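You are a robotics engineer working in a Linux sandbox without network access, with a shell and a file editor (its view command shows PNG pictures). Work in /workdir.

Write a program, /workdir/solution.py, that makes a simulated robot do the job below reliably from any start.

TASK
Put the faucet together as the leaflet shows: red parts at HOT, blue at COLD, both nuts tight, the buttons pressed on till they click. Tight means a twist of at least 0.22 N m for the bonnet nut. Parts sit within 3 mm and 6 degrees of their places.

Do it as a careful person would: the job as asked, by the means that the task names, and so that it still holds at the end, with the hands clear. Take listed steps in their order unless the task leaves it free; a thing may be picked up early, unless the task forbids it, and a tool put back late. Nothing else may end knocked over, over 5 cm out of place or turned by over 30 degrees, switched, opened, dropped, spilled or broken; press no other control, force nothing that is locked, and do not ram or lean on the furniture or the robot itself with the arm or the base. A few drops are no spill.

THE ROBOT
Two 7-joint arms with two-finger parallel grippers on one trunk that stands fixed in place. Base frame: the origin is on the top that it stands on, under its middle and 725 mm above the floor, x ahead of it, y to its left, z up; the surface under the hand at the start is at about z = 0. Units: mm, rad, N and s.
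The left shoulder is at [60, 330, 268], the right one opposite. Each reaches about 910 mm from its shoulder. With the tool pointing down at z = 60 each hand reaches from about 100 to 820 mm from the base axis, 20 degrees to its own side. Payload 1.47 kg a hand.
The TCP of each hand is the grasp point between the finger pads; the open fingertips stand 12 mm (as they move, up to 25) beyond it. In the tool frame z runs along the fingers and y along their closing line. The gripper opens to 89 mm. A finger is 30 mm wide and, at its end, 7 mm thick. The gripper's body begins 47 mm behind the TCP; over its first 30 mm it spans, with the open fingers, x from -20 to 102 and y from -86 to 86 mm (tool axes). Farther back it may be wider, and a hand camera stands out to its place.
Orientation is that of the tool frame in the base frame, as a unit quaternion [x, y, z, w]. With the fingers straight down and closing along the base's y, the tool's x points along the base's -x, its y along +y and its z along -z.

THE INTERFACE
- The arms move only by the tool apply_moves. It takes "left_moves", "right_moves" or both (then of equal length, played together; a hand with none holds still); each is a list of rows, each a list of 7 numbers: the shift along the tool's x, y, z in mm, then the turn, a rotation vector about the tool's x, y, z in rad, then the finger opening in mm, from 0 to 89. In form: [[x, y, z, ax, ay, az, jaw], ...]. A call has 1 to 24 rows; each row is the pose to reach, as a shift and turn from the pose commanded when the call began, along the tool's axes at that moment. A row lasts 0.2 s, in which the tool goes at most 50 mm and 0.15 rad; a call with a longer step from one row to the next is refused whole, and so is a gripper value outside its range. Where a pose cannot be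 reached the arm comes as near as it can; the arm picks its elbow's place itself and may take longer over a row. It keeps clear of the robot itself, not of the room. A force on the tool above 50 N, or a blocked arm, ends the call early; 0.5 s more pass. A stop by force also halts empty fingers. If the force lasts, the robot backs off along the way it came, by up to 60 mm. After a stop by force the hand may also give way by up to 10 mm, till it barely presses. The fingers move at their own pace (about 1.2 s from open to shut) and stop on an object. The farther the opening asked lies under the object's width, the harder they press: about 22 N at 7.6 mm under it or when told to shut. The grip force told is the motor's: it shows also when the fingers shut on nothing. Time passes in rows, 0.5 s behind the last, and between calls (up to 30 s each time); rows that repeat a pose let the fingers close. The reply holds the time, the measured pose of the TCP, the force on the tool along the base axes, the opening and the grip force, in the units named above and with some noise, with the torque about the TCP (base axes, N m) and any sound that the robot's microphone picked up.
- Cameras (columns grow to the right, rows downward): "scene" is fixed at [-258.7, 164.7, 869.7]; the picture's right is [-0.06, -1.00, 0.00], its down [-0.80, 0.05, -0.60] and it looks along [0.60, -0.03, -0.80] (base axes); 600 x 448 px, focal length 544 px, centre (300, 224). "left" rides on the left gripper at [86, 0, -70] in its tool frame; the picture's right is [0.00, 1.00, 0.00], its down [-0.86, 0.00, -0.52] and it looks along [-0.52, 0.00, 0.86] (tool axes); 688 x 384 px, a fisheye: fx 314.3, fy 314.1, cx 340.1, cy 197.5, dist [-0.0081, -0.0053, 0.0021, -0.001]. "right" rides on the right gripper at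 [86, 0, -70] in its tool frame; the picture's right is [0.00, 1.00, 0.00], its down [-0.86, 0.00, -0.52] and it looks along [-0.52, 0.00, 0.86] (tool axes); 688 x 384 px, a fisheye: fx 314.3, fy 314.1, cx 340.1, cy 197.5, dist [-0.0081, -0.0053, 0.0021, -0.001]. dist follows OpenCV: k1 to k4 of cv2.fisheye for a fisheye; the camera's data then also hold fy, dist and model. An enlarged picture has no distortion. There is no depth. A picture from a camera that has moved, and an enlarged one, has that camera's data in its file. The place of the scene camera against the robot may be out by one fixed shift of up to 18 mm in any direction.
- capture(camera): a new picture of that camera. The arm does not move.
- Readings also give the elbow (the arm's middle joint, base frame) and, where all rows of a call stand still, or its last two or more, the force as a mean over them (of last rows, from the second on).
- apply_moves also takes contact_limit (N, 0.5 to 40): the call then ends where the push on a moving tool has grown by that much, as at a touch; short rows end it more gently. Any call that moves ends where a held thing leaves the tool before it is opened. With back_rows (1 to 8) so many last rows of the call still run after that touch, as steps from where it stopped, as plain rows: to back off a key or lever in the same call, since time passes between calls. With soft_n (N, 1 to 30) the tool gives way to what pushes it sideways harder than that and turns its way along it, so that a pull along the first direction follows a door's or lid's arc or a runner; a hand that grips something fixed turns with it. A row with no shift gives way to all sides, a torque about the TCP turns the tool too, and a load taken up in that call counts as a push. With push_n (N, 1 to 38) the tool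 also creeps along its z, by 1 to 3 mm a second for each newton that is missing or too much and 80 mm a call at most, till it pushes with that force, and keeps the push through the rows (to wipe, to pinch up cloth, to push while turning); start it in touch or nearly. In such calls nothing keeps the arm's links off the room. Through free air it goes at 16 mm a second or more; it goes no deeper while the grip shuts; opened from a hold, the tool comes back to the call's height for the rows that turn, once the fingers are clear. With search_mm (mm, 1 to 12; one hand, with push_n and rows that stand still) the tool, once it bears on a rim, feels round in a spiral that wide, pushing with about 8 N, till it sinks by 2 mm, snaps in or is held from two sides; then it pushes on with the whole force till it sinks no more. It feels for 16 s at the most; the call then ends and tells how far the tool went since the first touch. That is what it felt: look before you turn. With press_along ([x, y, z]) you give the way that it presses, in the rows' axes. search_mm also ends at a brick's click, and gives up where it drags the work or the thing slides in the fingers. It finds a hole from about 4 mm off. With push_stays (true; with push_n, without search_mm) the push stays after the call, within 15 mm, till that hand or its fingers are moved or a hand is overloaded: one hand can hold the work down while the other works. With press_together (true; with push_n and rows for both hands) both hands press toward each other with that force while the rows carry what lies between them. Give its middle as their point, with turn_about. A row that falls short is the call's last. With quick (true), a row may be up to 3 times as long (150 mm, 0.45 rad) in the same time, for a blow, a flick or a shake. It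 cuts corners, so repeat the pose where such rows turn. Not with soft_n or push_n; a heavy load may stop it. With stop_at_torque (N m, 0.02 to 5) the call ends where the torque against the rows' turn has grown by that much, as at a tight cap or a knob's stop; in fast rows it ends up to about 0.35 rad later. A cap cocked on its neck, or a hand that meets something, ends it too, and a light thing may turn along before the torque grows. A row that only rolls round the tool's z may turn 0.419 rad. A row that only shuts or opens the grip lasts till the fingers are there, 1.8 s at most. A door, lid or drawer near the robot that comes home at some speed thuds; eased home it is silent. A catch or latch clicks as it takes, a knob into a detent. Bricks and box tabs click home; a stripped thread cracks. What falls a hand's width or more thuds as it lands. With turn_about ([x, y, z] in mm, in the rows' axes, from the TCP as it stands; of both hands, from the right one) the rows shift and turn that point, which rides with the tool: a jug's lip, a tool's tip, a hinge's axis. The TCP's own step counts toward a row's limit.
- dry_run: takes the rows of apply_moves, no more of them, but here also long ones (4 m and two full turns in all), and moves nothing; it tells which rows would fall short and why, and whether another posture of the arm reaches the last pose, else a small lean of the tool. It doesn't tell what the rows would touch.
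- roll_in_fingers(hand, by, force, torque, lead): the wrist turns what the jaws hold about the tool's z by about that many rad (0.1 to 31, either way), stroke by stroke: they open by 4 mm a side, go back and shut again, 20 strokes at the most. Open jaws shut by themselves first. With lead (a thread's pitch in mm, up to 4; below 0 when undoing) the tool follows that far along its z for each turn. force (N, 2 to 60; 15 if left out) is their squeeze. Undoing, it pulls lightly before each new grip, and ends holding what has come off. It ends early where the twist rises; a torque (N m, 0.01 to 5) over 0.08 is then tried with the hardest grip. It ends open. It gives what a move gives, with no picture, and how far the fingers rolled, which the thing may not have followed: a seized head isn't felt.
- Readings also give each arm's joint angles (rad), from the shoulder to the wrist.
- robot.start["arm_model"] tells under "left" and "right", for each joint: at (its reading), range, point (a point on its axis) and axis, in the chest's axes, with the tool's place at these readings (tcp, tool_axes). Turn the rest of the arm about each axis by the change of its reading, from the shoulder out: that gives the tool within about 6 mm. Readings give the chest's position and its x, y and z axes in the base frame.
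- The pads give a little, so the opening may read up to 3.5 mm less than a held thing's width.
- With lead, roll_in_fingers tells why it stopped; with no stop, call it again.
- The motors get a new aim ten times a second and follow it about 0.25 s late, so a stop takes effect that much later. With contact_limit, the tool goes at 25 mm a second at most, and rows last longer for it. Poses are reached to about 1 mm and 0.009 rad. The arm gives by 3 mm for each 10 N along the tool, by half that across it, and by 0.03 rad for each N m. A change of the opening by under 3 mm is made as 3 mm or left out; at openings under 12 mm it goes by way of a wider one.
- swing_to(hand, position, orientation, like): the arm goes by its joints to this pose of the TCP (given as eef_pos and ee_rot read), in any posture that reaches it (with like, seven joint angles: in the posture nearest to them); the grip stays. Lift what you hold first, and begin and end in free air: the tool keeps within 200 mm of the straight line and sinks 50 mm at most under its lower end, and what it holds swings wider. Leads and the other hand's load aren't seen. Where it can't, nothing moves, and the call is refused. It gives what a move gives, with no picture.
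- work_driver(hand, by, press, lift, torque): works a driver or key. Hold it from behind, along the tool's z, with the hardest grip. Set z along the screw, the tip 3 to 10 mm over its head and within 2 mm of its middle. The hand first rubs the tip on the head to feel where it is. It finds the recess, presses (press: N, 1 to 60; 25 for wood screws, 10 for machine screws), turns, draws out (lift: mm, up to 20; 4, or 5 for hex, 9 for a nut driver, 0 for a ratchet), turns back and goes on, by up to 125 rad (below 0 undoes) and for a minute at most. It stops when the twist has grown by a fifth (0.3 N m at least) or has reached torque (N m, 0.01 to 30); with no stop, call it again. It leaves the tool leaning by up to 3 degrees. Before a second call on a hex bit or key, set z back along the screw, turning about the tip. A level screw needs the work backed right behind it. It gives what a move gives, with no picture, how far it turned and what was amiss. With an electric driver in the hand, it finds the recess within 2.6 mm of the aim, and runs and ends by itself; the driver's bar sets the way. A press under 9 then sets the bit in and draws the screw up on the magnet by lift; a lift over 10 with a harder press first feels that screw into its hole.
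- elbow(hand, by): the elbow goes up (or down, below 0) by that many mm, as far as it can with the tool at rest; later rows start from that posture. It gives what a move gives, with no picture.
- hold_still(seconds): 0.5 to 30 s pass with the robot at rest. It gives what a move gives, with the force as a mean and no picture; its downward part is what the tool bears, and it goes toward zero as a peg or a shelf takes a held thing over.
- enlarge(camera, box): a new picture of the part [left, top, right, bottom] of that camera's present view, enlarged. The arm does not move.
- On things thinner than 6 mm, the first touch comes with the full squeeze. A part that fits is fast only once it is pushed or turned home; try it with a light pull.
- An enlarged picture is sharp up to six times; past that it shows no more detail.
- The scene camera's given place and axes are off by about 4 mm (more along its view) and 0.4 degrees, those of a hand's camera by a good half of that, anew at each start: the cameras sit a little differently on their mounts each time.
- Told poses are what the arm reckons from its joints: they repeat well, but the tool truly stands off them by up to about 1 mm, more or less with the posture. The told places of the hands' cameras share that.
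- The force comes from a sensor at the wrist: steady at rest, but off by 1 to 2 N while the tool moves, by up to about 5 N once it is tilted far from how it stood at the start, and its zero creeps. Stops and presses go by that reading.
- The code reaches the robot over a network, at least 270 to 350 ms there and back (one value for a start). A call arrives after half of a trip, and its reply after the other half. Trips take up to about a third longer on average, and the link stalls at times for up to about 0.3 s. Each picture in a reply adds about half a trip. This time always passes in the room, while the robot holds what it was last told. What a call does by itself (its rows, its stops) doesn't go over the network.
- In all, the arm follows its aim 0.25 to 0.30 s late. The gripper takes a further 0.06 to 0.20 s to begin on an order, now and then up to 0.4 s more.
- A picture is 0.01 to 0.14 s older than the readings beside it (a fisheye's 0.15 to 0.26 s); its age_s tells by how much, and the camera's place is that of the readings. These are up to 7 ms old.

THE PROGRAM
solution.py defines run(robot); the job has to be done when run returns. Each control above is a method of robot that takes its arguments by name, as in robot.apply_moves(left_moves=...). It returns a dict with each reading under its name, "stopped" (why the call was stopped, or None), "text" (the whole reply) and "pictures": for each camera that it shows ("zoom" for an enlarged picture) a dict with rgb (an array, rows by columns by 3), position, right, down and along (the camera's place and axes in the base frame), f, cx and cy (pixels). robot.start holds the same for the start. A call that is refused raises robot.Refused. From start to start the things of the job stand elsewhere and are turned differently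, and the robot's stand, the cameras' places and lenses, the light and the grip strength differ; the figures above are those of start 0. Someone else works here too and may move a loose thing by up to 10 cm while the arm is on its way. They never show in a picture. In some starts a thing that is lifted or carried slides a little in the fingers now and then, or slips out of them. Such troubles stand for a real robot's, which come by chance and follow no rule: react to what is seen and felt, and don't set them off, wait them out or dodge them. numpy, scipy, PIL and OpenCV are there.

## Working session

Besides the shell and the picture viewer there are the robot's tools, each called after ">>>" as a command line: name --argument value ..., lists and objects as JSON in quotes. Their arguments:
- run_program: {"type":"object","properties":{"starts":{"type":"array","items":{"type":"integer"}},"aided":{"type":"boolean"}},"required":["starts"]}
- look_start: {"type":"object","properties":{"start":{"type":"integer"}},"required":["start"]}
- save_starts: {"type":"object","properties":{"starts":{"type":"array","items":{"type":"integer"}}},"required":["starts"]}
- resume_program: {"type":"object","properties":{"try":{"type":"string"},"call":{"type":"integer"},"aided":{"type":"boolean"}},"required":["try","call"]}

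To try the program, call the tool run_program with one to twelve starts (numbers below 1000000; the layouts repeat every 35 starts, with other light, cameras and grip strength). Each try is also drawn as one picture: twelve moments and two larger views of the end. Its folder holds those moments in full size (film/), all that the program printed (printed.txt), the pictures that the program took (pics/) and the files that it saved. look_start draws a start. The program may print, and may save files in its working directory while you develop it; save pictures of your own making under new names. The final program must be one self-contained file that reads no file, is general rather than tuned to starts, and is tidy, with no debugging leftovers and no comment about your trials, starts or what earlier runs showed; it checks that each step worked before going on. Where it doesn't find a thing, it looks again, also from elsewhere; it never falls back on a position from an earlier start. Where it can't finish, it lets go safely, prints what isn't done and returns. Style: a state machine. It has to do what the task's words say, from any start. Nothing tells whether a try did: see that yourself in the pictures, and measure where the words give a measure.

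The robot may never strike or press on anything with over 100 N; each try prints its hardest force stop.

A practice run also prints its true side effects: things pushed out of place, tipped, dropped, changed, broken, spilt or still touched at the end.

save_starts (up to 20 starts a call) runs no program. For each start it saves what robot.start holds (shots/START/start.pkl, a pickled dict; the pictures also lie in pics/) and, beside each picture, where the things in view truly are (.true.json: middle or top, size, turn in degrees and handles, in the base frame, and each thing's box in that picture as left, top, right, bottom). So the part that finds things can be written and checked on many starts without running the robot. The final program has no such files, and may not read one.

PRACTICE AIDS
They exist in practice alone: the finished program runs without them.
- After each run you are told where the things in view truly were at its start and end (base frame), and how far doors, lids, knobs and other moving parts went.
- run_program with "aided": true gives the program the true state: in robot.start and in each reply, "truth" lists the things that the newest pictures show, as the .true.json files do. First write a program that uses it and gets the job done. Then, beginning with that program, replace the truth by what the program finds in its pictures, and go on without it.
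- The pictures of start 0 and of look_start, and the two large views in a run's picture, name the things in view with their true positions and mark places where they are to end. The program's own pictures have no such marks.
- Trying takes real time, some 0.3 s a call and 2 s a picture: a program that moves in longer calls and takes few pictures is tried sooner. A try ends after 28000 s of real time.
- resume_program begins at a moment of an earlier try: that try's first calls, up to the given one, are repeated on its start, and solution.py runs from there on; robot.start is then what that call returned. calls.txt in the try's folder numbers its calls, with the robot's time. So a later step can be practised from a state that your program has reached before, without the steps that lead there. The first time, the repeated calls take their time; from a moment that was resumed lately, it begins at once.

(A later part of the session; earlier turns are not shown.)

```bash
cd /workdir/dev; sed -n 125,160p p8_plan.py; cat devlog.py; ls ../runs/019_start115 | head; tail -5 ../runs/019_start115/calls.txt | cut -c1-400
```

```text
    def parking_places(self, arm, busy):
        """Yields places at which an arm can wait, first those that leave the most room to the busy solids."""
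        room, rival, options = self.room(), Room(busy), []
        for (radius, z), yaw in itertools.product(((300, 420), (400, 480), (520, 480)), (30, 50, 70, 10, -10, -25, -50, 100)):
            yaw = arm.sign * math.radians(yaw)
            place = Pose(at_height(arm.chain.shoulder + radius * heading(yaw), z), pointing_down(yaw))
            gap = fits(arm, room, place, 89, 0)
            if gap is not None:
                options.append((min(gap, 60) + min(arm.clearance(rival, arm.posture(place), 89), 130), place))
        yield from (place for _, place in sorted(options, key=lambda option: -round(option[0])))

    def park(self, arm, places):
        """Takes the arm to the first of the next few places that it can get to."""
        if any(self.swing_along(arm, place) for place in itertools.islice(places, 5)):
            arm.parked = True

    def reach(self, arm, goal):
        """Takes the arm to the goal and the other one out of its way; tells whether there was a way."""
        other, joints = self.other(arm), arm.posture(goal)
        if joints is None:
            return False
        busy = arm.solids(joints)
        places = self.parking_places(other, busy)
        if not other.parked or other.clearance(Room(busy), other.joints, 89) < 40:
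            self.park(other, places)
        for _ in range(3):
            if self.swing_along(arm, goal):
                return True
            self.park(other, places)
        return False

    def travel(self, arm, goal):
        if not self.reach(arm, goal):
            raise Setback(f"there is no clear way for the {arm.name} arm")

    def rise(self, arm, height):
import pickle, os, time
np.set_printoptions(precision=2, suppress=True, linewidth=220)
_LOG = {"file": None, "t": 0.0, "zooms": [], "job": None, "n": 0}
_T0 = time.time()
def note(*a):
    _LOG["lines"] = _LOG.get("lines", 0) + 1
    if "DEVLOG" not in os.environ and (time.time() - _T0 > 4200 or _LOG["lines"] > 30000): raise SystemExit("watchdog")
    if _LOG["file"] is None: _LOG["file"] = open(os.environ.get("DEVLOG", "log.txt"), "w")
    f = lambda x: "%.2f" % x if isinstance(x, (float, np.floating)) else str(x)
    _LOG["file"].write("%6.1f " % _LOG["t"] + " ".join(map(f, a)) + "\n"); _LOG["file"].flush()
def log_start(job): _LOG["job"] = job
def log_reply(arm, r):
    _LOG["t"] = r.get("time_s", _LOG["t"]); n = arm.name
    std = ("time_s", "left_", "right_", "chest", "stopped", "stops so far", "left joints", "right joints")
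    extra = [l for l in r.get("text", "").split("\n") if l and not l.startswith(std)][:4]
    note("   ->", arm.tool.origin, "yaw %.1f" % math.degrees(yaw_of(arm.tool.axes)), "w", arm.width, "f", r[n + "_wrist_force"], "Tz", r[n + "_torque"][2], "q3", arm.joints[2], (r.get("stopped") or "")[:160], [e[:150] for e in extra] or "")
def log_zoom(arm, pic, point):
    _LOG["n"] += 1
    note("zoom", _LOG["n"], arm.name, np.asarray(point))
    _LOG["zooms"].append(dict(n=_LOG["n"], arm=arm.name, tool=(arm.tool.origin, arm.tool.axes), width=arm.width, err=arm.mount_error, mount=(arm.mount.origin, arm.mount.axes), point=np.asarray(point),
        held=arm.held and (arm.held.kind.name, arm.held.paint, arm.in_hand.origin, arm.in_hand.axes), position=np.array(pic["position"])))
    pickle.dump(_LOG["zooms"], open("zooms.pkl", "wb"))
def log_truth(arm, part, expected):
    if "truth" not in arm.robot.start: return
    mid = expected.world(part.kind.shape.middle)
    T = arm.robot.capture(camera=arm.name).get("truth", [])
    note("TRUTH expected", mid, "yaw %.1f" % math.degrees(bearing(expected.axes[:, 0])), [(t["name"], t["centre"], t["yaw"], t["tilt"]) for t in T if apart(t["centre"], mid) < 25])
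calls.txt
film
film.png
log.txt
pics
printed.txt
solution.py
zooms.pkl
178 360.1 s apply_moves
179 361.5 s apply_moves
180 362.8 s apply_moves
181 426.9 s roll_in_fingers
182 464.0 s roll_in_fingers
```

```bash
cd /workdir; grep -h " turned " runs/01[4-9]_*/log.txt | sed 's/^ *[0-9.]* //; s/| .*//' | sed 's/[0-9]\+\.[0-9]\+/N/g' | sort | uniq -c | sort -rn | head; grep -l "turned the force" runs/01[4-9]_*/log.txt; cat runs/019_start115/printed.txt | tail -8 | cut -c1-300; ls runs/019_start115/film
```

```text
     87 turned the twist at the wrist rose to the torque asked for 
     87 turned None 
     22 turned it has come off its thread and is still held 
      2 turned it turns too hard, or the strokes slip, at about N N m 
      1 turned the grip shut on nothing 
      1 turned the force on the tool changed by as much as was asked; the commanded pose is now the measured one 
runs/019_start115/log.txt
Setback: 89.2 is not a number from 0 to 89.
Setback: 89.2 is not a number from 0 to 89.
Setback: 89.2 is not a number from 0 to 89.
Setback: 89.2 is not a number from 0 to 89.
Setback: 89.2 is not a number from 0 to 89.
Setback: 89.2 is not a number from 0 to 89.
Setback: 89.2 is not a number from 0 to 89.
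Not done: nut at HOT, nut at COLD, handle at HOT, handle at COLD, red button at HOT, blue button at COLD, rod at the middle
00_0s.png
01_27s.png
02_47s.png
03_73s.png
04_95s.png
05_122s.png
06_146s.png
07_190s.png
08_223s.png
09_277s.png
10_329s.png
11_470s.png
```

View /workdir/runs/019_start115/film.png

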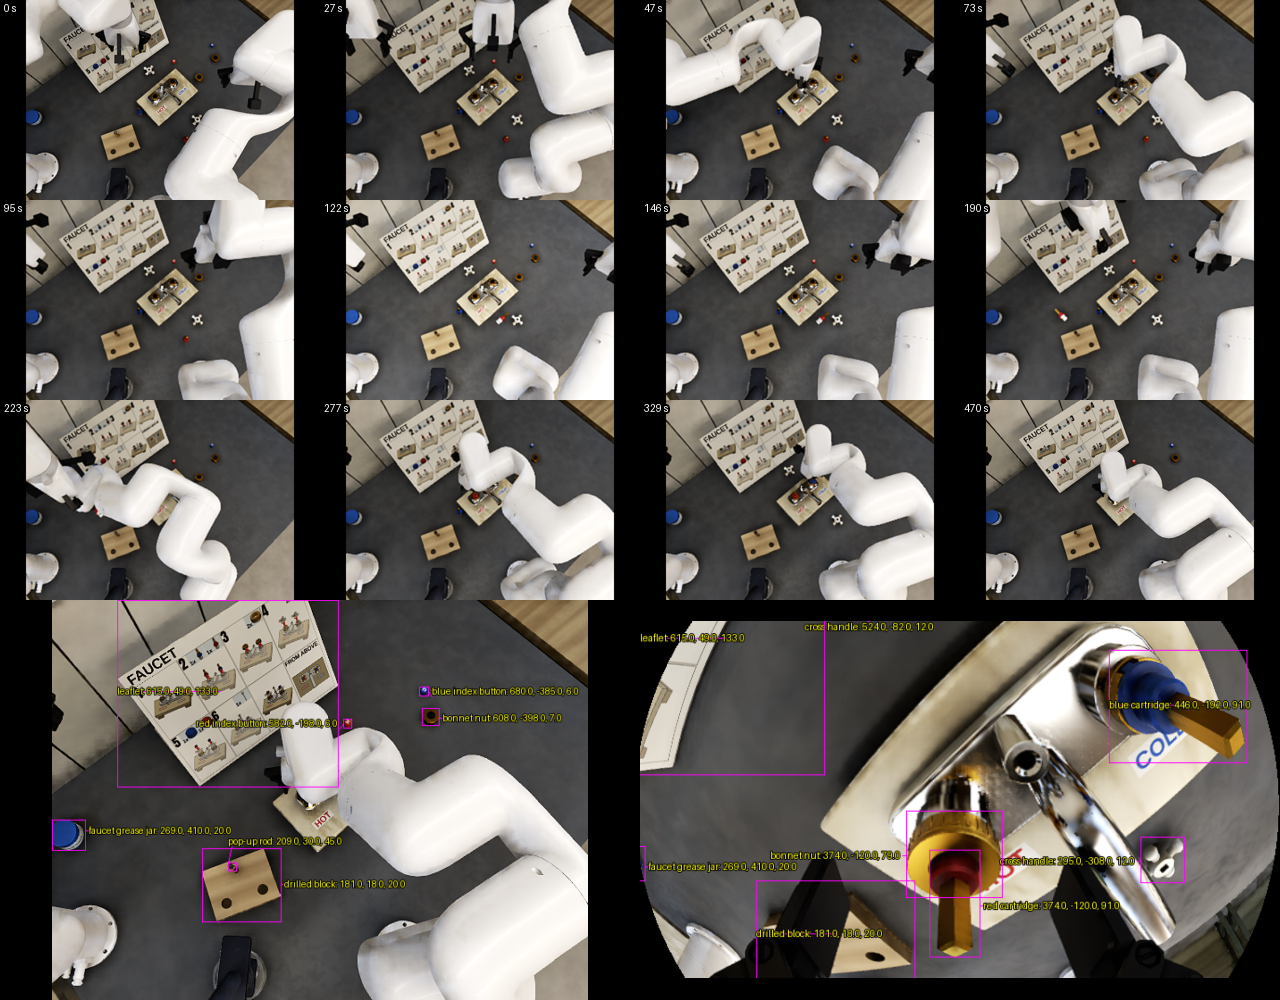

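```bash
cd /workdir; f(){ sed 's/\["\(right\|left\) joints.*//' | cut -c1-260; }; grep -B5 -A6 "turned it turns too hard\|turned the grip shut" runs/01[4-9]_*/log.txt | f | sed 's/runs\///; s/log.txt//'; grep -h -B1 " turned the twist" runs/01[7-9]_*/log.txt | grep -- '->' | f | cut -c1-200 | head -50
```

```text
019_start112/- 683.1    -> [410.5  86.2 106.2] yaw 118.2 w 57.20 f [-0.2, 0.2, 0.2] Tz 0.01 q3 0.21  ['fingers rolled: -14.137', 'strokes: 6']
019_start112/- 683.1 turned None | ['fingers rolled: -14.137']
019_start112/- 754.5    -> [411.1  85.1 108.7] yaw 117.9 w 57.20 f [-0.5, 0.2, 0.3] Tz 0.01 q3 0.23  ['fingers rolled: -12.584', 'strokes: 6']
019_start112/- 754.5 turned None | ['fingers rolled: -12.584']
019_start112/- 836.1    -> [410.8  85.2 116.6] yaw 52.0 w 19.20 f [0.7, -0.4, 0.4] Tz 0.00 q3 0.27 the grip shut on nothing ['fingers rolled: -11.694', 'strokes: 6']
019_start112/: 836.1 turned the grip shut on nothing | ['fingers rolled: -11.694']
019_start112/- 836.1 move left [410.8  85.2 116.6] 30.20 {}
019_start112/- 837.6    -> [410.4  85.5 116.4] yaw 51.8 w 30.40 f [-0.3, 0.3, 0.0] Tz 0.01 q3 0.27  
019_start112/- 837.6 SETBACK the nut at HOT didn't get tight
019_start112/- 837.6 STATE recover nut at HOT
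019_start112/- 837.6 move left [410.8   85.2  124.78] 30.20 {}
019_start112/- 838.7    -> [410.8  85.1 124.7] yaw 51.8 w 30.40 f [-0.5, 0.1, -0.2] Tz 0.01 q3 0.27  
--
019_start112/-1576.3 move left [410.39  84.97 103.28] 49.60 {'contact_limit': 6}
019_start112/-1578.0    -> [410.3  85.3 102.8] yaw 30.0 w 49.10 f [0.0, 0.9, 0.3] Tz -0.02 q3 0.20  
019_start112/-1650.7    -> [411.3  84.5 106.1] yaw 120.3 w 56.40 f [0.0, 0.9, -0.2] Tz -0.02 q3 0.22  ['fingers rolled: -14.155', 'strokes: 6']
019_start112/-1650.7 turned None | ['fingers rolled: -14.155']
019_start112/-1730.2    -> [410.8  85.2 106.8] yaw 238.0 w 57.20 f [0.1, 0.7, 0.0] Tz -0.01 q3 0.35 it turns too hard, or the strokes slip, at about 0.57 N m ['fingers rolled: -4.59', 'strokes: 8']
019_start112/:1730.2 turned it turns too hard, or the strokes slip, at about 0.57 N m | ['fingers rolled: -4.59']
019_start112/-1802.2    -> [410.6  85.2 109.5] yaw 223.5 w 58.50 f [-0.1, 0.8, 0.0] Tz -0.03 q3 0.35  ['fingers rolled: -9.809', 'strokes: 8']
019_start112/-1802.2 turned None | ['fingers rolled: -9.809']
019_start112/-1802.2 move left [410.6  85.2 109.5] 69.50 {}
019_start112/-1803.6    -> [410.6  85.2 109.5] yaw 223.5 w 69.70 f [0.0, 0.8, 0.0] Tz -0.02 q3 0.35  
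019_start112/-1803.6 SETBACK the nut at HOT didn't get tight
019_start112/-1803.6 STATE recover nut at HOT
--
019_start113/- 961.6 move left [481.15 155.59 118.9 ] 49.60 {'contact_limit': 6}
019_start113/- 967.3    -> [480.7 155.3 118.7] yaw -0.3 w 50.10 f [0.3, 0.7, -0.5] Tz 0.01 q3 0.04  
019_start113/- 967.3 move left [481.17 155.64 103.24] 49.60 {'contact_limit': 6}
019_start113/- 969.1    -> [481.  155.2 103.6] yaw -0.3 w 50.10 f [0.7, 1.0, -0.2] Tz 0.01 q3 0.04  
019_start113/-1028.0    -> [481.5 157.1 103.5] yaw 51.6 w 58.50 f [0.4, 0.8, -0.5] Tz 0.00 q3 0.02 it turns too hard, or the strokes slip, at about 0.45 N m ['fingers rolled: -3.456', 'strokes: 8']
019_start113/:1028.0 turned it turns too hard, or the strokes slip, at about 0.45 N m | ['fingers rolled: -3.456']
019_start113/-1100.5    -> [481.8 155.2 108.9] yaw 130.5 w 58.50 f [0.5, 1.3, -0.7] Tz 0.01 q3 -0.01  ['fingers rolled: -13.963', 'strokes: 6']
019_start113/-1100.5 turned None | ['fingers rolled: -13.963']
019_start113/-1181.5    -> [480.6 155.7 115. ] yaw 250.3 w 38.70 f [0.6, 1.1, -1.3] Tz 0.00 q3 0.29 it has come off its thread and is still held ['fingers rolled: -5.253', 'strokes: 8']
019_start113/-1181.5 turned it has come off its thread and is still held | ['fingers rolled: -5.253']
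019_start113/-1181.5 move left [480.6 155.7 115. ] 49.70 {}
019_start113/-1183.1    -> [480.6 155.7 114.9] yaw 250.3 w 49.20 f [0.2, 1.2, -0.7] Tz 0.00 q3 0.29  
 454.9    -> [411.4  84.9  98.7] yaw -14.0 w 57.10 f [0.6, 0.3, 0.0] Tz 0.02 q3 0.24 the twist at the wrist rose to the torque asked for ['fingers rolled: 0.524', 'strokes: 3']
 319.0    -> [411.1  86.6  97.4] yaw -84.5 w 57.10 f [0.0, -0.2, -0.6] Tz 0.01 q3 -0.56 the twist at the wrist rose to the torque asked for ['fingers rolled: 18.117', 'strokes: 8']
 353.8    -> [411.8  86.3  97.2] yaw 2.7 w 56.40 f [-0.4, -0.1, -0.5] Tz 0.00 q3 -0.19 the twist at the wrist rose to the torque asked for ['fingers rolled: 1.379', 'strokes: 4']
 502.7    -> [339.1  14.4  99.4] yaw 77.7 w 58.40 f [-0.1, 0.3, -0.4] Tz 0.03 q3 0.40 the twist at the wrist rose to the torque asked for ['fingers rolled: 0.698', 'strokes: 2']
 310.1    -> [409.6 -84.1  98.5] yaw -17.8 w 58.00 f [-0.2, -0.1, -0.2] Tz 0.00 q3 0.23 the twist at the wrist rose to the torque asked for ['fingers rolled: 2.007', 'strokes: 3']
 448.3    -> [ 481.8 -156.2   97.7] yaw -4.4 w 57.10 f [-0.3, 0.3, -0.4] Tz 0.01 q3 0.15 the twist at the wrist rose to the torque asked for ['fingers rolled: 1.868', 'strokes: 3']
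 326.5    -> [ 374.2 -119.6  102.5] yaw -37.4 w 88.80 f [-0.5, 0.1, 0.3] Tz -0.01 q3 0.30 the twist at the wrist rose to the torque asked for ['fingers rolled: 2.234', 'strokes: 3']
 537.6    -> [ 445.9 -191.9   97.4] yaw -19.3 w 58.10 f [-0.5, -0.3, 0.2] Tz -0.01 q3 0.15 the twist at the wrist rose to the torque asked for ['fingers rolled: 1.868', 'strokes: 3']
 369.1    -> [338.8 -84.3  97.5] yaw -4.4 w 57.10 f [0.0, 0.3, -0.2] Tz 0.02 q3 0.33 the twist at the wrist rose to the torque asked for ['fingers rolled: 1.902', 'strokes: 3']
 598.3    -> [ 411.2 -156.3   98.9] yaw -14.3 w 58.10 f [-0.2, 0.5, 0.0] Tz 0.01 q3 0.21 the twist at the wrist rose to the torque asked for ['fingers rolled: 1.902', 'strokes: 3']
 442.6    -> [410.9  85.6  99.2] yaw 20.5 w 57.00 f [0.7, 0.4, -0.8] Tz 0.01 q3 -0.23 the twist at the wrist rose to the torque asked for ['fingers rolled: 0.175', 'strokes: 2']
 584.9    -> [338.7  13.5 100. ] yaw 257.2 w 58.10 f [0.3, -0.6, -0.2] Tz -0.01 q3 0.36 the twist at the wrist rose to the torque asked for ['fingers rolled: 2.304', 'strokes: 3']
 399.2    -> [411.2  85.   99.6] yaw 25.5 w 57.20 f [0.0, 0.2, 0.1] Tz -0.01 q3 -0.22 the twist at the wrist rose to the torque asked for ['fingers rolled: 0.017', 'strokes: 2']
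 570.5    -> [338.5  12.4  98.5] yaw 93.2 w 57.20 f [0.0, -0.1, 0.2] Tz -0.01 q3 0.41 the twist at the wrist rose to the torque asked for ['fingers rolled: 0.681', 'strokes: 2']
 305.2    -> [ 374.  -119.9   98. ] yaw -15.1 w 58.00 f [0.3, -0.2, 0.6] Tz 0.01 q3 0.29 the twist at the wrist rose to the torque asked for ['fingers rolled: 1.902', 'strokes: 3']
 333.1    -> [348.7  30.4  99.7] yaw 15.5 w 57.70 f [-0.5, 0.1, 0.0] Tz 0.01 q3 0.33 the twist at the wrist rose to the torque asked for ['fingers rolled: 1.885', 'strokes: 3']
 513.1    -> [450.6  30.4  99.3] yaw -17.2 w 58.00 f [-0.3, 0.0, 0.0] Tz 0.00 q3 0.12 the twist at the wrist rose to the torque asked for ['fingers rolled: 1.082', 'strokes: 3']
 351.6    -> [410.9  84.9 100.9] yaw 257.3 w 57.30 f [0.1, 0.1, -0.1] Tz 0.00 q3 0.32 the twist at the wrist rose to the torque asked for ['fingers rolled: 2.286', 'strokes: 3']
 487.8    -> [339.   14.   99.3] yaw 252.2 w 58.20 f [0.0, 0.1, -0.2] Tz 0.01 q3 0.37 the twist at the wrist rose to the torque asked for ['fingers rolled: 2.286', 'strokes: 3']
 299.0    -> [411.3  85.4  99.5] yaw 32.2 w 57.10 f [0.2, 0.0, -0.3] Tz 0.01 q3 -0.21 the twist at the wrist rose to the torque asked for ['fingers rolled: 0.017', 'strokes: 2']
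 430.7    -> [339.   13.8  98.7] yaw 82.0 w 58.10 f [0.1, 0.3, -0.5] Tz 0.01 q3 0.40 the twist at the wrist rose to the torque asked for ['fingers rolled: 0.698', 'strokes: 2']
 331.4    -> [409.8 -84.4  98.4] yaw -25.2 w 58.50 f [0.2, 0.3, -1.3] Tz 0.02 q3 0.25 the twist at the wrist rose to the torque asked for ['fingers rolled: 2.321', 'strokes: 3']
 470.0    -> [ 480.8 -155.1   97.5] yaw -65.3 w 57.20 f [1.0, 0.8, -1.3] Tz 0.02 q3 0.07 the twist at the wrist rose to the torque asked for ['fingers rolled: 1.501', 'strokes: 3']
 303.3    -> [408.6 -83.8  97.9] yaw -27.4 w 57.60 f [-0.3, 0.3, -0.2] Tz 0.00 q3 0.23 the twist at the wrist rose to the torque asked for ['fingers rolled: 2.304', 'strokes: 3']
 435.8    -> [ 481.6 -156.    97. ] yaw -3.1 w 57.30 f [-0.2, 0.2, 0.3] Tz 0.00 q3 0.16 the twist at the wrist rose to the torque asked for ['fingers rolled: 1.885', 'strokes: 3']
 314.6    -> [ 374.8 -119.7   97.5] yaw -8.8 w 57.20 f [0.4, 0.5, 0.2] Tz 0.01 q3 0.27 the twist at the wrist rose to the torque asked for ['fingers rolled: 1.868', 'strokes: 3']
 456.9    -> [ 445.9 -191.7   98.6] yaw -16.2 w 58.10 f [0.9, 0.7, 0.3] Tz 0.00 q3 0.15 the twist at the wrist rose to the torque asked for ['fingers rolled: 1.99', 'strokes: 3']
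 324.1    -> [339.4 -84.4  97.6] yaw -6.2 w 57.20 f [-0.3, 0.4, -0.1] Tz 0.01 q3 0.33 the twist at the wrist rose to the torque asked for ['fingers rolled: 1.885', 'strokes: 3']
 492.6    -> [ 410.8 -156.2   98. ] yaw -5.6 w 57.20 f [-0.2, -0.2, 0.4] Tz 0.01 q3 0.20 the twist at the wrist rose to the torque asked for ['fingers rolled: 1.885', 'strokes: 3']
 302.7    -> [ 303.1 -119.3   98.9] yaw -79.0 w 57.20 f [0.1, 0.5, 0.5] Tz 0.01 q3 0.64 the twist at the wrist rose to the torque asked for ['fingers rolled: 1.414', 'strokes: 3']
 453.6    -> [ 375.8 -191.5  103.8] yaw -59.1 w 88.30 f [0.0, 0.2, -0.1] Tz 0.01 q3 0.26 the twist at the wrist rose to the torque asked for ['fingers rolled: 0.017', 'strokes: 2']
 307.2    -> [409.9  84.4 100.2] yaw 19.1 w 57.20 f [-0.2, -0.1, 0.3] Tz 0.00 q3 -0.25 the twist at the wrist rose to the torque asked for ['fingers rolled: 0.175', 'strokes: 2']
 448.8    -> [338.9  12.8  99.7] yaw 257.7 w 58.10 f [-0.5, 0.0, 0.2] Tz 0.01 q3 0.36 the twist at the wrist rose to the torque asked for ['fingers rolled: 2.304', 'strokes: 3']
 291.2    -> [481.3 155.3  98.2] yaw 251.2 w 58.00 f [-0.4, 0.0, -0.1] Tz 0.00 q3 0.26 the twist at the wrist rose to the torque asked for ['fingers rolled: 18.658', 'strokes: 8']
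 446.8    -> [409.5  84.   97.9] yaw 263.4 w 57.20 f [-0.2, 0.0, -0.2] Tz 0.00 q3 0.29 the twist at the wrist rose to the torque asked for ['fingers rolled: 18.832', 'strokes: 8']
 295.0    -> [411.2  86.2  99.6] yaw 257.7 w 58.00 f [-0.2, 0.4, -0.6] Tz -0.01 q3 0.30 the twist at the wrist rose to the torque asked for ['fingers rolled: 18.815', 'strokes: 8']
 469.7    -> [339.   14.1  99.6] yaw 244.6 w 58.40 f [-0.1, 0.0, -0.7] Tz 0.00 q3 0.38 the twist at the wrist rose to the torque asked for ['fingers rolled: 2.286', 'strokes: 3']
 304.3    -> [ 373.9 -119.1   99.2] yaw -4.6 w 57.20 f [0.3, 0.1, -0.1] Tz 0.00 q3 0.27 the twist at the wrist rose to the torque asked for ['fingers rolled: 1.972', 'strokes: 3']
 437.5    -> [ 446.7 -191.5   99.4] yaw -2.2 w 57.20 f [0.2, 0.0, -0.3] Tz 0.00 q3 0.15 the twist at the wrist rose to the torque asked for ['fingers rolled: 1.501', 'strokes: 3']
 287.4    -> [410.7  85.5  98. ] yaw 260.5 w 57.10 f [0.0, 0.1, 0.0] Tz 0.01 q3 0.31 the twist at the wrist rose to the torque asked for ['fingers rolled: 18.85', 'strokes: 8']
 430.1    -> [338.6  13.8  99.3] yaw 259.7 w 57.10 f [0.1, -0.2, 0.2] Tz 0.00 q3 0.37 the twist at the wrist rose to the torque asked for ['fingers rolled: 2.304', 'strokes: 3']
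 416.7    -> [410.6  85.4  98.6] yaw 269.4 w 57.20 f [-0.4, 0.2, 0.2] Tz 0.00 q3 0.28 the twist at the wrist rose to the torque asked for ['fingers rolled: 18.85', 'strokes: 8']
2105.8    -> [410.6  85.2  98.4] yaw 236.1 w 58.00 f [-0.2, 0.8, 0.3] Tz -0.02 q3 0.32 the twist at the wrist rose to the torque asked for ['fingers rolled: 18.832', 'strokes: 8']
2245.2    -> [338.4  13.2  99.1] yaw 256.1 w 58.00 f [-0.1, 0.7, 0.2] Tz -0.01 q3 0.36 the twist at the wrist rose to the torque asked for ['fingers rolled: 2.321', 'strokes: 3']
 297.2    -> [481.3 156.   97.7] yaw 222.8 w 58.50 f [0.4, 0.3, -0.5] Tz 0.00 q3 0.31 the twist at the wrist rose to the torque asked for ['fingers rolled: 19.024', 'strokes: 8']
 338.1    -> [411.   87.   98.5] yaw 266.5 w 57.30 f [-0.4, 0.3, 0.1] Tz 0.00 q3 0.30 the twist at the wrist rose to the torque asked for ['fingers rolled: 18.832', 'strokes: 8']
 524.1    -> [338.5  14.1  98.7] yaw 90.4 w 57.30 f [0.1, 0.5, 0.4] Tz 0.00 q3 0.41 the twist at the wrist rose to the torque asked for ['fingers rolled: 3.595', 'strokes: 4']
 354.1    -> [410.6  84.9  99.5] yaw 264.2 w 57.40 f [-0.2, 0.2, -0.3] Tz 0.03 q3 0.26 the twist at the wrist rose to the torque asked for ['fingers rolled: 18.85', 'strokes: 8']
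 495.0    -> [338.4  12.9  98.5] yaw 257.5 w 57.40 f [-0.2, -0.1, -0.1] Tz 0.04 q3 0.37 the twist at the wrist rose to the torque asked for ['fingers rolled: 2.321', 'strokes: 3']
 341.6    -> [349.9  29.7  99.8] yaw -17.1 w 57.30 f [0.3, -0.1, 0.2] Tz 0.01 q3 0.28 the twist at the wrist rose to the torque asked for ['fingers rolled: 1.484', 'strokes: 3']
```

```bash
cd /workdir/dev; cat p2_kin.py; sed -n 160,172p p8_plan.py; cat lib.py | head -60; cat ed.py
```

```text
class Chain:
    """An arm's kinematics, for judging reach and posture."""

    def __init__(self, model, chest, shoulder_sign):
        self.zero = np.array(model["at"], float)
        self.limits = np.array(model["range"], float)
        self.points = np.array(model["point"], float) + chest
        self.axes = unit(np.array(model["axis"], float))
        self.tcp = np.array(model["tcp"], float) + chest
        self.tool = Rotation.from_matrix(np.array(model["tool_axes"], float).T).as_matrix()
        self.shoulder = self.points[0]
        self.sign = shoulder_sign

    def forward(self, joints):
        """The joints' points and axes, the TCP and the tool's axes."""
        rotation, shift = np.eye(3), np.zeros(3)
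        points, axes = np.empty((7, 3)), np.empty((7, 3))
        for i in range(7):
            points[i], axes[i] = rotation @ self.points[i] + shift, rotation @ self.axes[i]
            rotation = rotation @ turn(self.axes[i] * (joints[i] - self.zero[i]))
            shift = points[i] - rotation @ self.points[i]
        return points, axes, rotation @ self.tcp + shift, rotation @ self.tool

    def posture(self, position, tool, seed=None):
        """Elbow-up joint angles that reach the pose with some range to spare, or None."""
        if seed is None:
            outward = bearing(position - self.shoulder)
            seed = [-self.sign * outward, 0.0, 0.0, 2.1, 0.0, 1.0,
                    self.sign * wrap(yaw_of(tool) - outward)]
        joints = np.array(seed, float)
        free = [0, 1, 3, 4, 5, 6]
        for _ in range(40):
            points, axes, tcp, now = self.forward(joints)
            error = np.concatenate([position - tcp, 200 * cv2.Rodrigues(tool @ now.T)[0].ravel()])
            if np.abs(error).max() < 0.3:
                break
            jacobian = np.hstack([np.cross(axes, tcp - points), 200 * axes])[free].T
            step = jacobian.T @ np.linalg.solve(jacobian @ jacobian.T + 25 * np.eye(6), error)
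            joints[free] += step * min(1.0, 0.4 / np.abs(step).max())
        else:
            return None
        spare = np.minimum(joints - self.limits[:, 0], self.limits[:, 1] - joints)
        cramped = apart(points[5], self.shoulder) < 115
        return joints if spare.min() > 0.06 and spare[6] > 0.2 and joints[3] > 0.62 and not cramped else None


    def rise(self, arm, height):
        """Lifts the hand straight up till it and its load are at the height, or as far as there is room."""
        low = arm.aim.world(arm.load())[:, 2].min() if arm.held else lowest(arm.aim, arm.width)
        room = self.room()
        gap = min(2.0, arm.clearance(room, arm.joints, arm.width) - 2)
        for share in (1.0, 0.7, 0.4) if height > low + 3 else ():
            goal = arm.aim.moved(share * (height - low) * UP)
            if all(fits(arm, room, pose, arm.width, gap) is not None for pose in arm.way(goal)):
                arm.go(goal, step=25)
                return

    def vantages(self, place, preferred):
        """Yields arms with poses of their tools from which their cameras have a wide view of the place."""
import glob,pickle,json,sys,os
from util import load
for _f in sorted(glob.glob('/workdir/dev/p[0-9]_*.py')): exec(compile(open(_f).read(),_f,'exec'))
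from PIL import Image
os.environ.setdefault('DEVLOG','/tmp/devlog.txt'); exec(open('/workdir/dev/devlog.py').read())
np.set_printoptions(precision=2,suppress=True,linewidth=200)
def truth(k):
    T={}
    for c in ['scene','left','right']:
        for t in json.load(open(f'/workdir/shots/{k}/pics/000_{c}.true.json'))['things']: T[(t['name'],tuple(t['centre']))]=t
    return list(T.values())
def save(name,im): Image.fromarray(im).save('/workdir/pics/'+name+'.png')
def tile(ims,cols):
    h=max(i.shape[0] for i in ims);w=max(i.shape[1] for i in ims)
    S=np.zeros((h*((len(ims)+cols-1)//cols),w*cols,3),np.uint8)
    for i,m in enumerate(ims):
        if m.ndim==2: m=np.dstack([m]*3)
        S[i//cols*h:i//cols*h+m.shape[0],i%cols*w:i%cols*w+m.shape[1]]=m
    return S
def survey_views(k):
    d=(glob.glob(f'/workdir/runs/006_start{k}')+glob.glob(f'/workdir/runs/007_start{k}'))[0]
    s=pickle.load(open(f'/workdir/shots/{k}/start.pkl','rb'))
    return [View(s['pictures'][c]) for c in('left','right')]+[View(load(sorted(glob.glob(d+f'/pics/*_{c}.png'))[-1])) for c in('left','right')]
def corrected(v,p):
    w=View.__new__(View); w.__dict__=dict(v.__dict__); p=np.array(p); w.position=v.position+v.axes@p[:3]; w.axes=v.axes@turn(p[3:6]); return w
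def draw(v,im,P,col=(0,255,0),closed=True):
    cv2.polylines(im,[np.round(v.project(P)*16).astype(np.int32)],closed,col,1,cv2.LINE_AA,4)
CAL0=[2.08,-1.26,-0.66,0,np.radians(.09),0]; F0=Frame([376.08,48.54,0],np.radians(135.1))
CAL19=[-1.1989, 1.807, 2.8013, 0.0063, -0.0028, -0.001]; F19=Frame([375.3,49.74,0],2.3557)
def outl(im,lab,col=(0,255,0)):
    e=(lab!=np.roll(lab,1,0))|(lab!=np.roll(lab,1,1)); im=im.copy(); im[e]=col; return im
def crop(im,u,h):
    x,y=int(u[0]),int(u[1]); p=cv2.copyMakeBorder(im,h,h,h,h,cv2.BORDER_CONSTANT); return p[y:y+2*h,x:x+2*h]
def gam(im,g=.7): return (255*(im/255.)**g).astype(np.uint8)

def show_fit(v,shape,pose,txt='',h=None,size=400,g=.7):
    im=gam(v.rgb,g).copy(); P,N=outline(shape,pose,v)
    for u in v.project(P): cv2.circle(im,(int(round(u[0]*16)),int(round(u[1]*16))),12,(0,255,0),-1,cv2.LINE_AA,4)
    c=pose.world(shape.middle); h=h or int(v.scale(c)*(shape.size+6))
    im=cv2.resize(crop(im,np.clip(v.project(c),0,v.size-1),h),(size,size),interpolation=cv2.INTER_AREA if 2*h>size else cv2.INTER_CUBIC)
    for i,t in enumerate(txt.split('\n')): cv2.putText(im,t,(3,13+14*i),0,.42,(255,255,0),1,cv2.LINE_AA)
    return im


def zooms(run):
    d='/workdir/runs/'+run; Z=pickle.load(open(d+'/zooms.pkl','rb')); fs=sorted(glob.glob(d+'/pics/*zoom*.png'))
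    if len(Z)!=len(fs): print('zoom count differs',run,len(Z),len(fs))
    for z,f in zip(Z,fs):
        z['file']=f; z['tool']=Pose(*z['tool'])
    return Z[:len(fs)]
def zpic(z):
    p=load(z['file'])
    if 'mount' in z: p['position']=z['tool'].origin+camera_axes(p)@(z['mount'][0]@z['mount'][1])
    return p
def zview(z):
    v=corrected_view(zpic(z),z['tool'].axes,z['err'])
    a=Arm.__new__(Arm); a.width=z['width']; a.tool=z['tool']
    return v,a.fingers_in(v)

def drops(pattern='014_*'):
def edit(f,*pairs):
    s=open(f).read()
    for a,b in zip(pairs[::2],pairs[1::2]):
        assert s.count(a)==1,(f,a,s.count(a)); s=s.replace(a,b)
    open(f,'w').write(s)
def between(f,a,b,new):
    s=open(f).read(); assert s.count(a)==1,(a,s.count(a)); i=s.index(a); j=s.index(b,i+len(a)) if b else len(s)
    open(f,'w').write(s[:i]+new+s[j:])
```

```bash
cd /workdir; f(){ sed 's/\["\(right\|left\) joints.*//' | cut -c1-230; }; grep -A130 "injected drop of the rod" runs/019_start118/log.txt | grep -v " swing \|STATE" | f | head -120
```

```text
 752.0 SETBACK injected drop of the rod
 754.0    -> [494.9 100.9 235.6] yaw -27.9 w 0.00 f [-0.5, 0.2, -0.9] Tz 0.01 q3 0.01  
 754.0 move left [494.7  100.95 234.95] 89 {}
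 756.2    -> [495.  100.9 235.4] yaw -27.9 w 88.80 f [-0.7, 0.2, -0.8] Tz 0.02 q3 0.01  
 758.0    -> [495.  101.  235.3] yaw -27.9 w 88.80 f [-0.7, 0.0, -1.1] Tz 0.03 q3 0.01  
 758.0 zoom 66 left [485.8   77.56  10.  ]
 758.0 locate rod [[461.6 129.8   4.9] tilt 86 yaw -45.0 sup 0.28 fill 0.59 alone 0.84]
 758.0   leaning [[449.   56.5  20.5] tilt 108 yaw 42.8 sup 0.36 fill 0.58 alone 0.89] 2.55
 758.0 zoom 67 left [509.06 143.    10.  ]
 758.0 locate rod [[508.9 154.1   4.9] tilt 86 yaw 68.7 sup 0.47 fill 0.78 alone 0.56]
 758.0   leaning [[509.5 149.4  23.7] tilt 54 yaw 63.6 sup 0.87 fill 0.79 alone 0.62] -1.41
 758.0 found rod [509.6  149.11  25.14] 54
 758.0 zoom 68 left [446.68  37.43  10.  ]
 758.0 locate rod [[463.   74.6   4.9] tilt 86 yaw 50.6 sup 0.35 fill 0.53 alone 0.74]
 758.0   leaning [[458.9  64.5  34.1] tilt 125 yaw -138.0 sup 0.36 fill 0.60 alone 0.90] 7.20
 758.0 zoom 69 left [350.55 -58.    10.  ]
 758.0 locate rod [[332.  -57.6   4.9] tilt 86 yaw 42.8 sup 0.05 fill 0.79 alone 0.92]
 758.0   leaning [[361.6 -33.7  41.7] tilt 170 yaw -90.0 sup 0.25 fill 0.77 alone 0.88] 1.46
 758.0 grasp ('left', 'rod', array([525.42, 177.27,  63.96]), array([ 60.67, -10.  ]), 0, 12.9, 7.0, 48)
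 758.0 move left [494.7  100.95 234.95] 24.79 {}
 764.1    -> [495.  100.9 235.4] yaw -27.9 w 24.80 f [-0.7, 0.1, -1.1] Tz 0.02 q3 0.01  
 766.5    -> [528.5 182.7 129.7] yaw 60.7 w 24.80 f [-0.9, -0.2, -1.0] Tz 0.03 q3 -0.06  
 767.8    -> [528.5 182.5 129.5] yaw 60.7 w 24.80 f [-1.1, -0.4, -1.1] Tz 0.03 q3 -0.06  
 767.8 zoom 70 left [509.6  149.11  25.14]
 767.8 locate rod [[515.3 161.2  25.1] tilt 54 yaw 64.5 sup 0.70 fill 0.56 alone 0.44]
 767.8   leaning [[511.9 155.7  17.8] tilt 55 yaw 63.6 sup 0.81 fill 0.55 alone 0.37] -6.87
 767.8 move left [530.63 189.58  63.96] 24.79 {'contact_limit': 6}
 773.1    -> [530.3 189.5  63.4] yaw 61.6 w 24.80 f [-0.8, -0.3, -1.1] Tz 0.02 q3 0.00  
 773.1 move left [530.63 189.58  63.96] 0 {}
 774.7    -> [530.4 189.5  63.5] yaw 61.6 w 0.00 f [-0.8, -0.2, -0.8] Tz 0.02 q3 0.00  
 774.7 move left [530.63 189.58  63.96] 22.00 {}
 776.4    -> [530.4 189.5  63.5] yaw 61.6 w 22.00 f [-0.9, -0.4, -0.9] Tz 0.02 q3 0.00  
 776.4 move left [533.36 194.64 129.71] 22.00 {}
 777.9    -> [533.6 194.7 129.8] yaw 61.6 w 22.00 f [-0.9, -0.4, -1.1] Tz 0.02 q3 -0.01  
 777.9 SETBACK the fingers didn't close on the rod
 780.3    -> [502.  112.6 234.8] yaw -26.2 w 22.00 f [-0.8, 0.2, -0.8] Tz 0.01 q3 0.02  
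 780.3 move left [502.25 112.04 234.95] 89 {}
 782.3    -> [502.5 112.3 234.7] yaw -26.1 w 88.80 f [-0.6, 0.2, -1.1] Tz 0.01 q3 0.02  
 784.1    -> [502.4 112.2 234.8] yaw -26.1 w 88.80 f [-0.7, 0.3, -1.2] Tz 0.00 q3 0.02  
 784.1 zoom 71 left [508.62 142.94  10.  ]
 784.1 locate rod [[508.5 154.    4.9] tilt 86 yaw 69.3 sup 0.46 fill 0.77 alone 0.52]
 784.1   leaning [[509.7 150.2  24. ] tilt 52 yaw 63.6 sup 0.88 fill 0.80 alone 0.58] -2.23
 784.1 found rod [509.9  149.83  26.23] 52
 784.1 zoom 72 left [462.45  53.51  10.  ]
 784.1 locate rod [[461.7  74.2   4.9] tilt 86 yaw 49.6 sup 0.41 fill 0.53 alone 0.73]
 784.1   leaning [[463.9  74.4  24.2] tilt 106 yaw -128.5 sup 0.52 fill 0.44 alone 0.74] 7.52
 784.1 zoom 73 left [354.53 -54.2   10.  ]
 784.1 locate rod [[335.8 -53.8   4.9] tilt 86 yaw -142.4 sup 0.16 fill 0.48 alone 0.77]
 784.1   leaning [[358.1 -36.6  41.4] tilt 173 yaw -90.0 sup 0.28 fill 0.73 alone 0.89] 1.14
 784.1 grasp ('left', 'rod', array([525.63, 177.16,  66.06]), array([240.08,  10.  ]), 0, 15.0, 7.0, 67)
 784.1 move left [502.25 112.04 234.95] 24.79 {}
 789.9    -> [502.4 112.2 234.7] yaw -26.1 w 24.40 f [-0.5, 0.3, -1.0] Tz 0.00 q3 0.02  
 793.2    -> [528.2 181.8 131.4] yaw 240.4 w 24.80 f [-1.0, -1.0, -0.8] Tz 0.02 q3 0.02  
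 794.5    -> [528.2 181.8 131.4] yaw 239.8 w 24.80 f [-0.9, -0.5, -0.7] Tz 0.02 q3 0.02  
 794.5 zoom 74 left [509.9  149.83  26.23]
 794.5 locate rod [[507.2 146.6  26.2] tilt 52 yaw 66.1 sup 0.87 fill 0.75 alone 0.73]
 794.5 move left [521.74 174.55  66.06] 24.79 {'contact_limit': 6}
 799.0    -> [522.1 174.7  65.6] yaw 242.7 w 24.40 f [-0.6, -0.2, -0.6] Tz 0.01 q3 0.04  
 799.0 move left [521.74 174.55  66.06] 0 {}
 800.7    -> [522.2 174.7  65.7] yaw 242.7 w 0.00 f [-0.7, -0.3, -0.4] Tz 0.02 q3 0.04  
 800.7 move left [521.74 174.55  66.06] 22.00 {}
 802.4    -> [522.2 174.7  65.6] yaw 242.7 w 22.00 f [-0.5, -0.3, -0.4] Tz 0.01 q3 0.04  
 802.4 move left [524.39 179.66 131.81] 22.00 {}
 803.8    -> [524.4 179.7 132. ] yaw 242.7 w 22.00 f [-0.8, -0.4, -0.8] Tz 0.02 q3 0.03  
 803.8 SETBACK the fingers didn't close on the rod
 807.1    -> [498.5 104.5 235. ] yaw -27.3 w 22.00 f [-0.5, 0.0, -0.6] Tz 0.03 q3 0.05  
 807.1 move left [498.53 104.61 234.95] 89 {}
 809.1    -> [498.6 104.5 234.6] yaw -27.3 w 88.80 f [-0.9, -0.2, -0.7] Tz 0.05 q3 0.05  
 811.0    -> [498.6 104.5 234.6] yaw -27.3 w 88.80 f [-0.8, 0.1, -0.5] Tz 0.02 q3 0.05  
 811.0 zoom 75 left [476.29  67.71  10.  ]
 811.0 locate rod [[473.  117.6   4.9] tilt 86 yaw -45.0 sup 0.25 fill 0.40 alone 0.84]
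 811.0   leaning [[463.9  75.   18.6] tilt 110 yaw -128.6 sup 0.51 fill 0.46 alone 0.77] -0.37
 811.0 zoom 76 left [506.77 138.57  10.  ]
 811.0 locate rod [[508.5 153.8   4.9] tilt 86 yaw 69.1 sup 0.45 fill 0.77 alone 0.56]
 811.0   leaning [[509.4 149.3  23.9] tilt 54 yaw 63.6 sup 0.89 fill 0.79 alone 0.63] -1.27
 811.0 found rod [509.48 149.07  25.21] 54
 811.0 zoom 77 left [353.41 -55.28  10.  ]
 811.0 locate rod [[331.6 -58.    4.9] tilt 86 yaw 42.9 sup 0.05 fill 0.73 alone 0.90]
 811.0   leaning [[359.4 -34.5  31.9] tilt 130 yaw -137.6 sup 0.25 fill 0.76 alone 0.92] 2.61
 811.0 grasp ('left', 'rod', array([524.45, 175.57,  67.43]), array([ 60.53, -35.  ]), -11, 14.5, 7.0, 96)
 811.0 move left [498.53 104.61 234.95] 24.79 {}
 816.8    -> [498.6 104.5 234.5] yaw -27.3 w 25.20 f [-1.0, -0.3, -0.6] Tz 0.06 q3 0.05  
 818.9    -> [534.7 193.  130.3] yaw 60.9 w 25.20 f [-0.7, -0.7, -0.8] Tz 0.03 q3 -0.01  
 820.2    -> [534.1 192.9 129.9] yaw 60.5 w 25.20 f [-1.1, -0.6, -0.7] Tz 0.06 q3 -0.01  
 820.2 zoom 78 left [509.48 149.07  25.21]
 820.2 locate rod [[518.4 169.8  25.2] tilt 54 yaw 63.2 sup 0.50 fill 0.34 alone 0.27]
 820.2   leaning [[518.6 169.5  25. ] tilt 52 yaw 63.4 sup 0.57 fill 0.41 alone 0.58] -1.43
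 820.2 move left [524.45 175.57  67.43] 24.79 {'contact_limit': 6}
 825.1    -> [524.8 175.2  67.2] yaw 60.5 w 25.20 f [-1.0, -0.4, -0.6] Tz 0.07 q3 0.02  
 825.1 move left [524.45 175.57  67.43] 0 {}
 826.6    -> [524.8 175.3  67.2] yaw 60.5 w 0.00 f [-0.9, -0.4, -0.3] Tz 0.05 q3 0.02  
 826.6 move left [524.45 175.57  67.43] 22.00 {}
 828.2    -> [524.8 175.3  67.2] yaw 60.5 w 22.00 f [-0.9, -0.6, -0.5] Tz 0.04 q3 0.02  
 828.2 move left [534.22 192.85 130.37] 22.00 {}
 829.6    -> [534.1 193.2 130.8] yaw 60.5 w 22.00 f [-0.8, -0.7, -0.7] Tz 0.03 q3 -0.00  
 829.6 SETBACK the fingers didn't close on the rod
 831.8    -> [498.6 108.5 235.1] yaw -26.7 w 22.00 f [-1.0, -0.2, -0.5] Tz 0.05 q3 0.02  
 831.8 move left [498.42 108.38 234.95] 89 {}
 833.9    -> [498.5 108.1 235.2] yaw -26.6 w 88.80 f [-1.0, -0.3, -0.4] Tz 0.06 q3 0.02  
 835.7    -> [498.5 108.1 235.2] yaw -26.6 w 88.80 f [-0.9, -0.1, -0.5] Tz 0.04 q3 0.02  
 835.7 zoom 79 left [509.49 142.73  10.  ]
 835.7 locate rod [[508.7 153.6   4.9] tilt 86 yaw 67.2 sup 0.49 fill 0.79 alone 0.63]
 835.7   leaning [[509.6 149.2  24.8] tilt 54 yaw 63.6 sup 0.90 fill 0.79 alone 0.64] -0.70
 835.7 found rod [509.64 149.04  25.47] 54
 835.7 zoom 80 left [460.68  51.68  10.  ]
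 835.7 locate rod [[463.2  72.6   4.9] tilt 86 yaw -134.3 sup 0.14 fill 0.58 alone 0.89]
```

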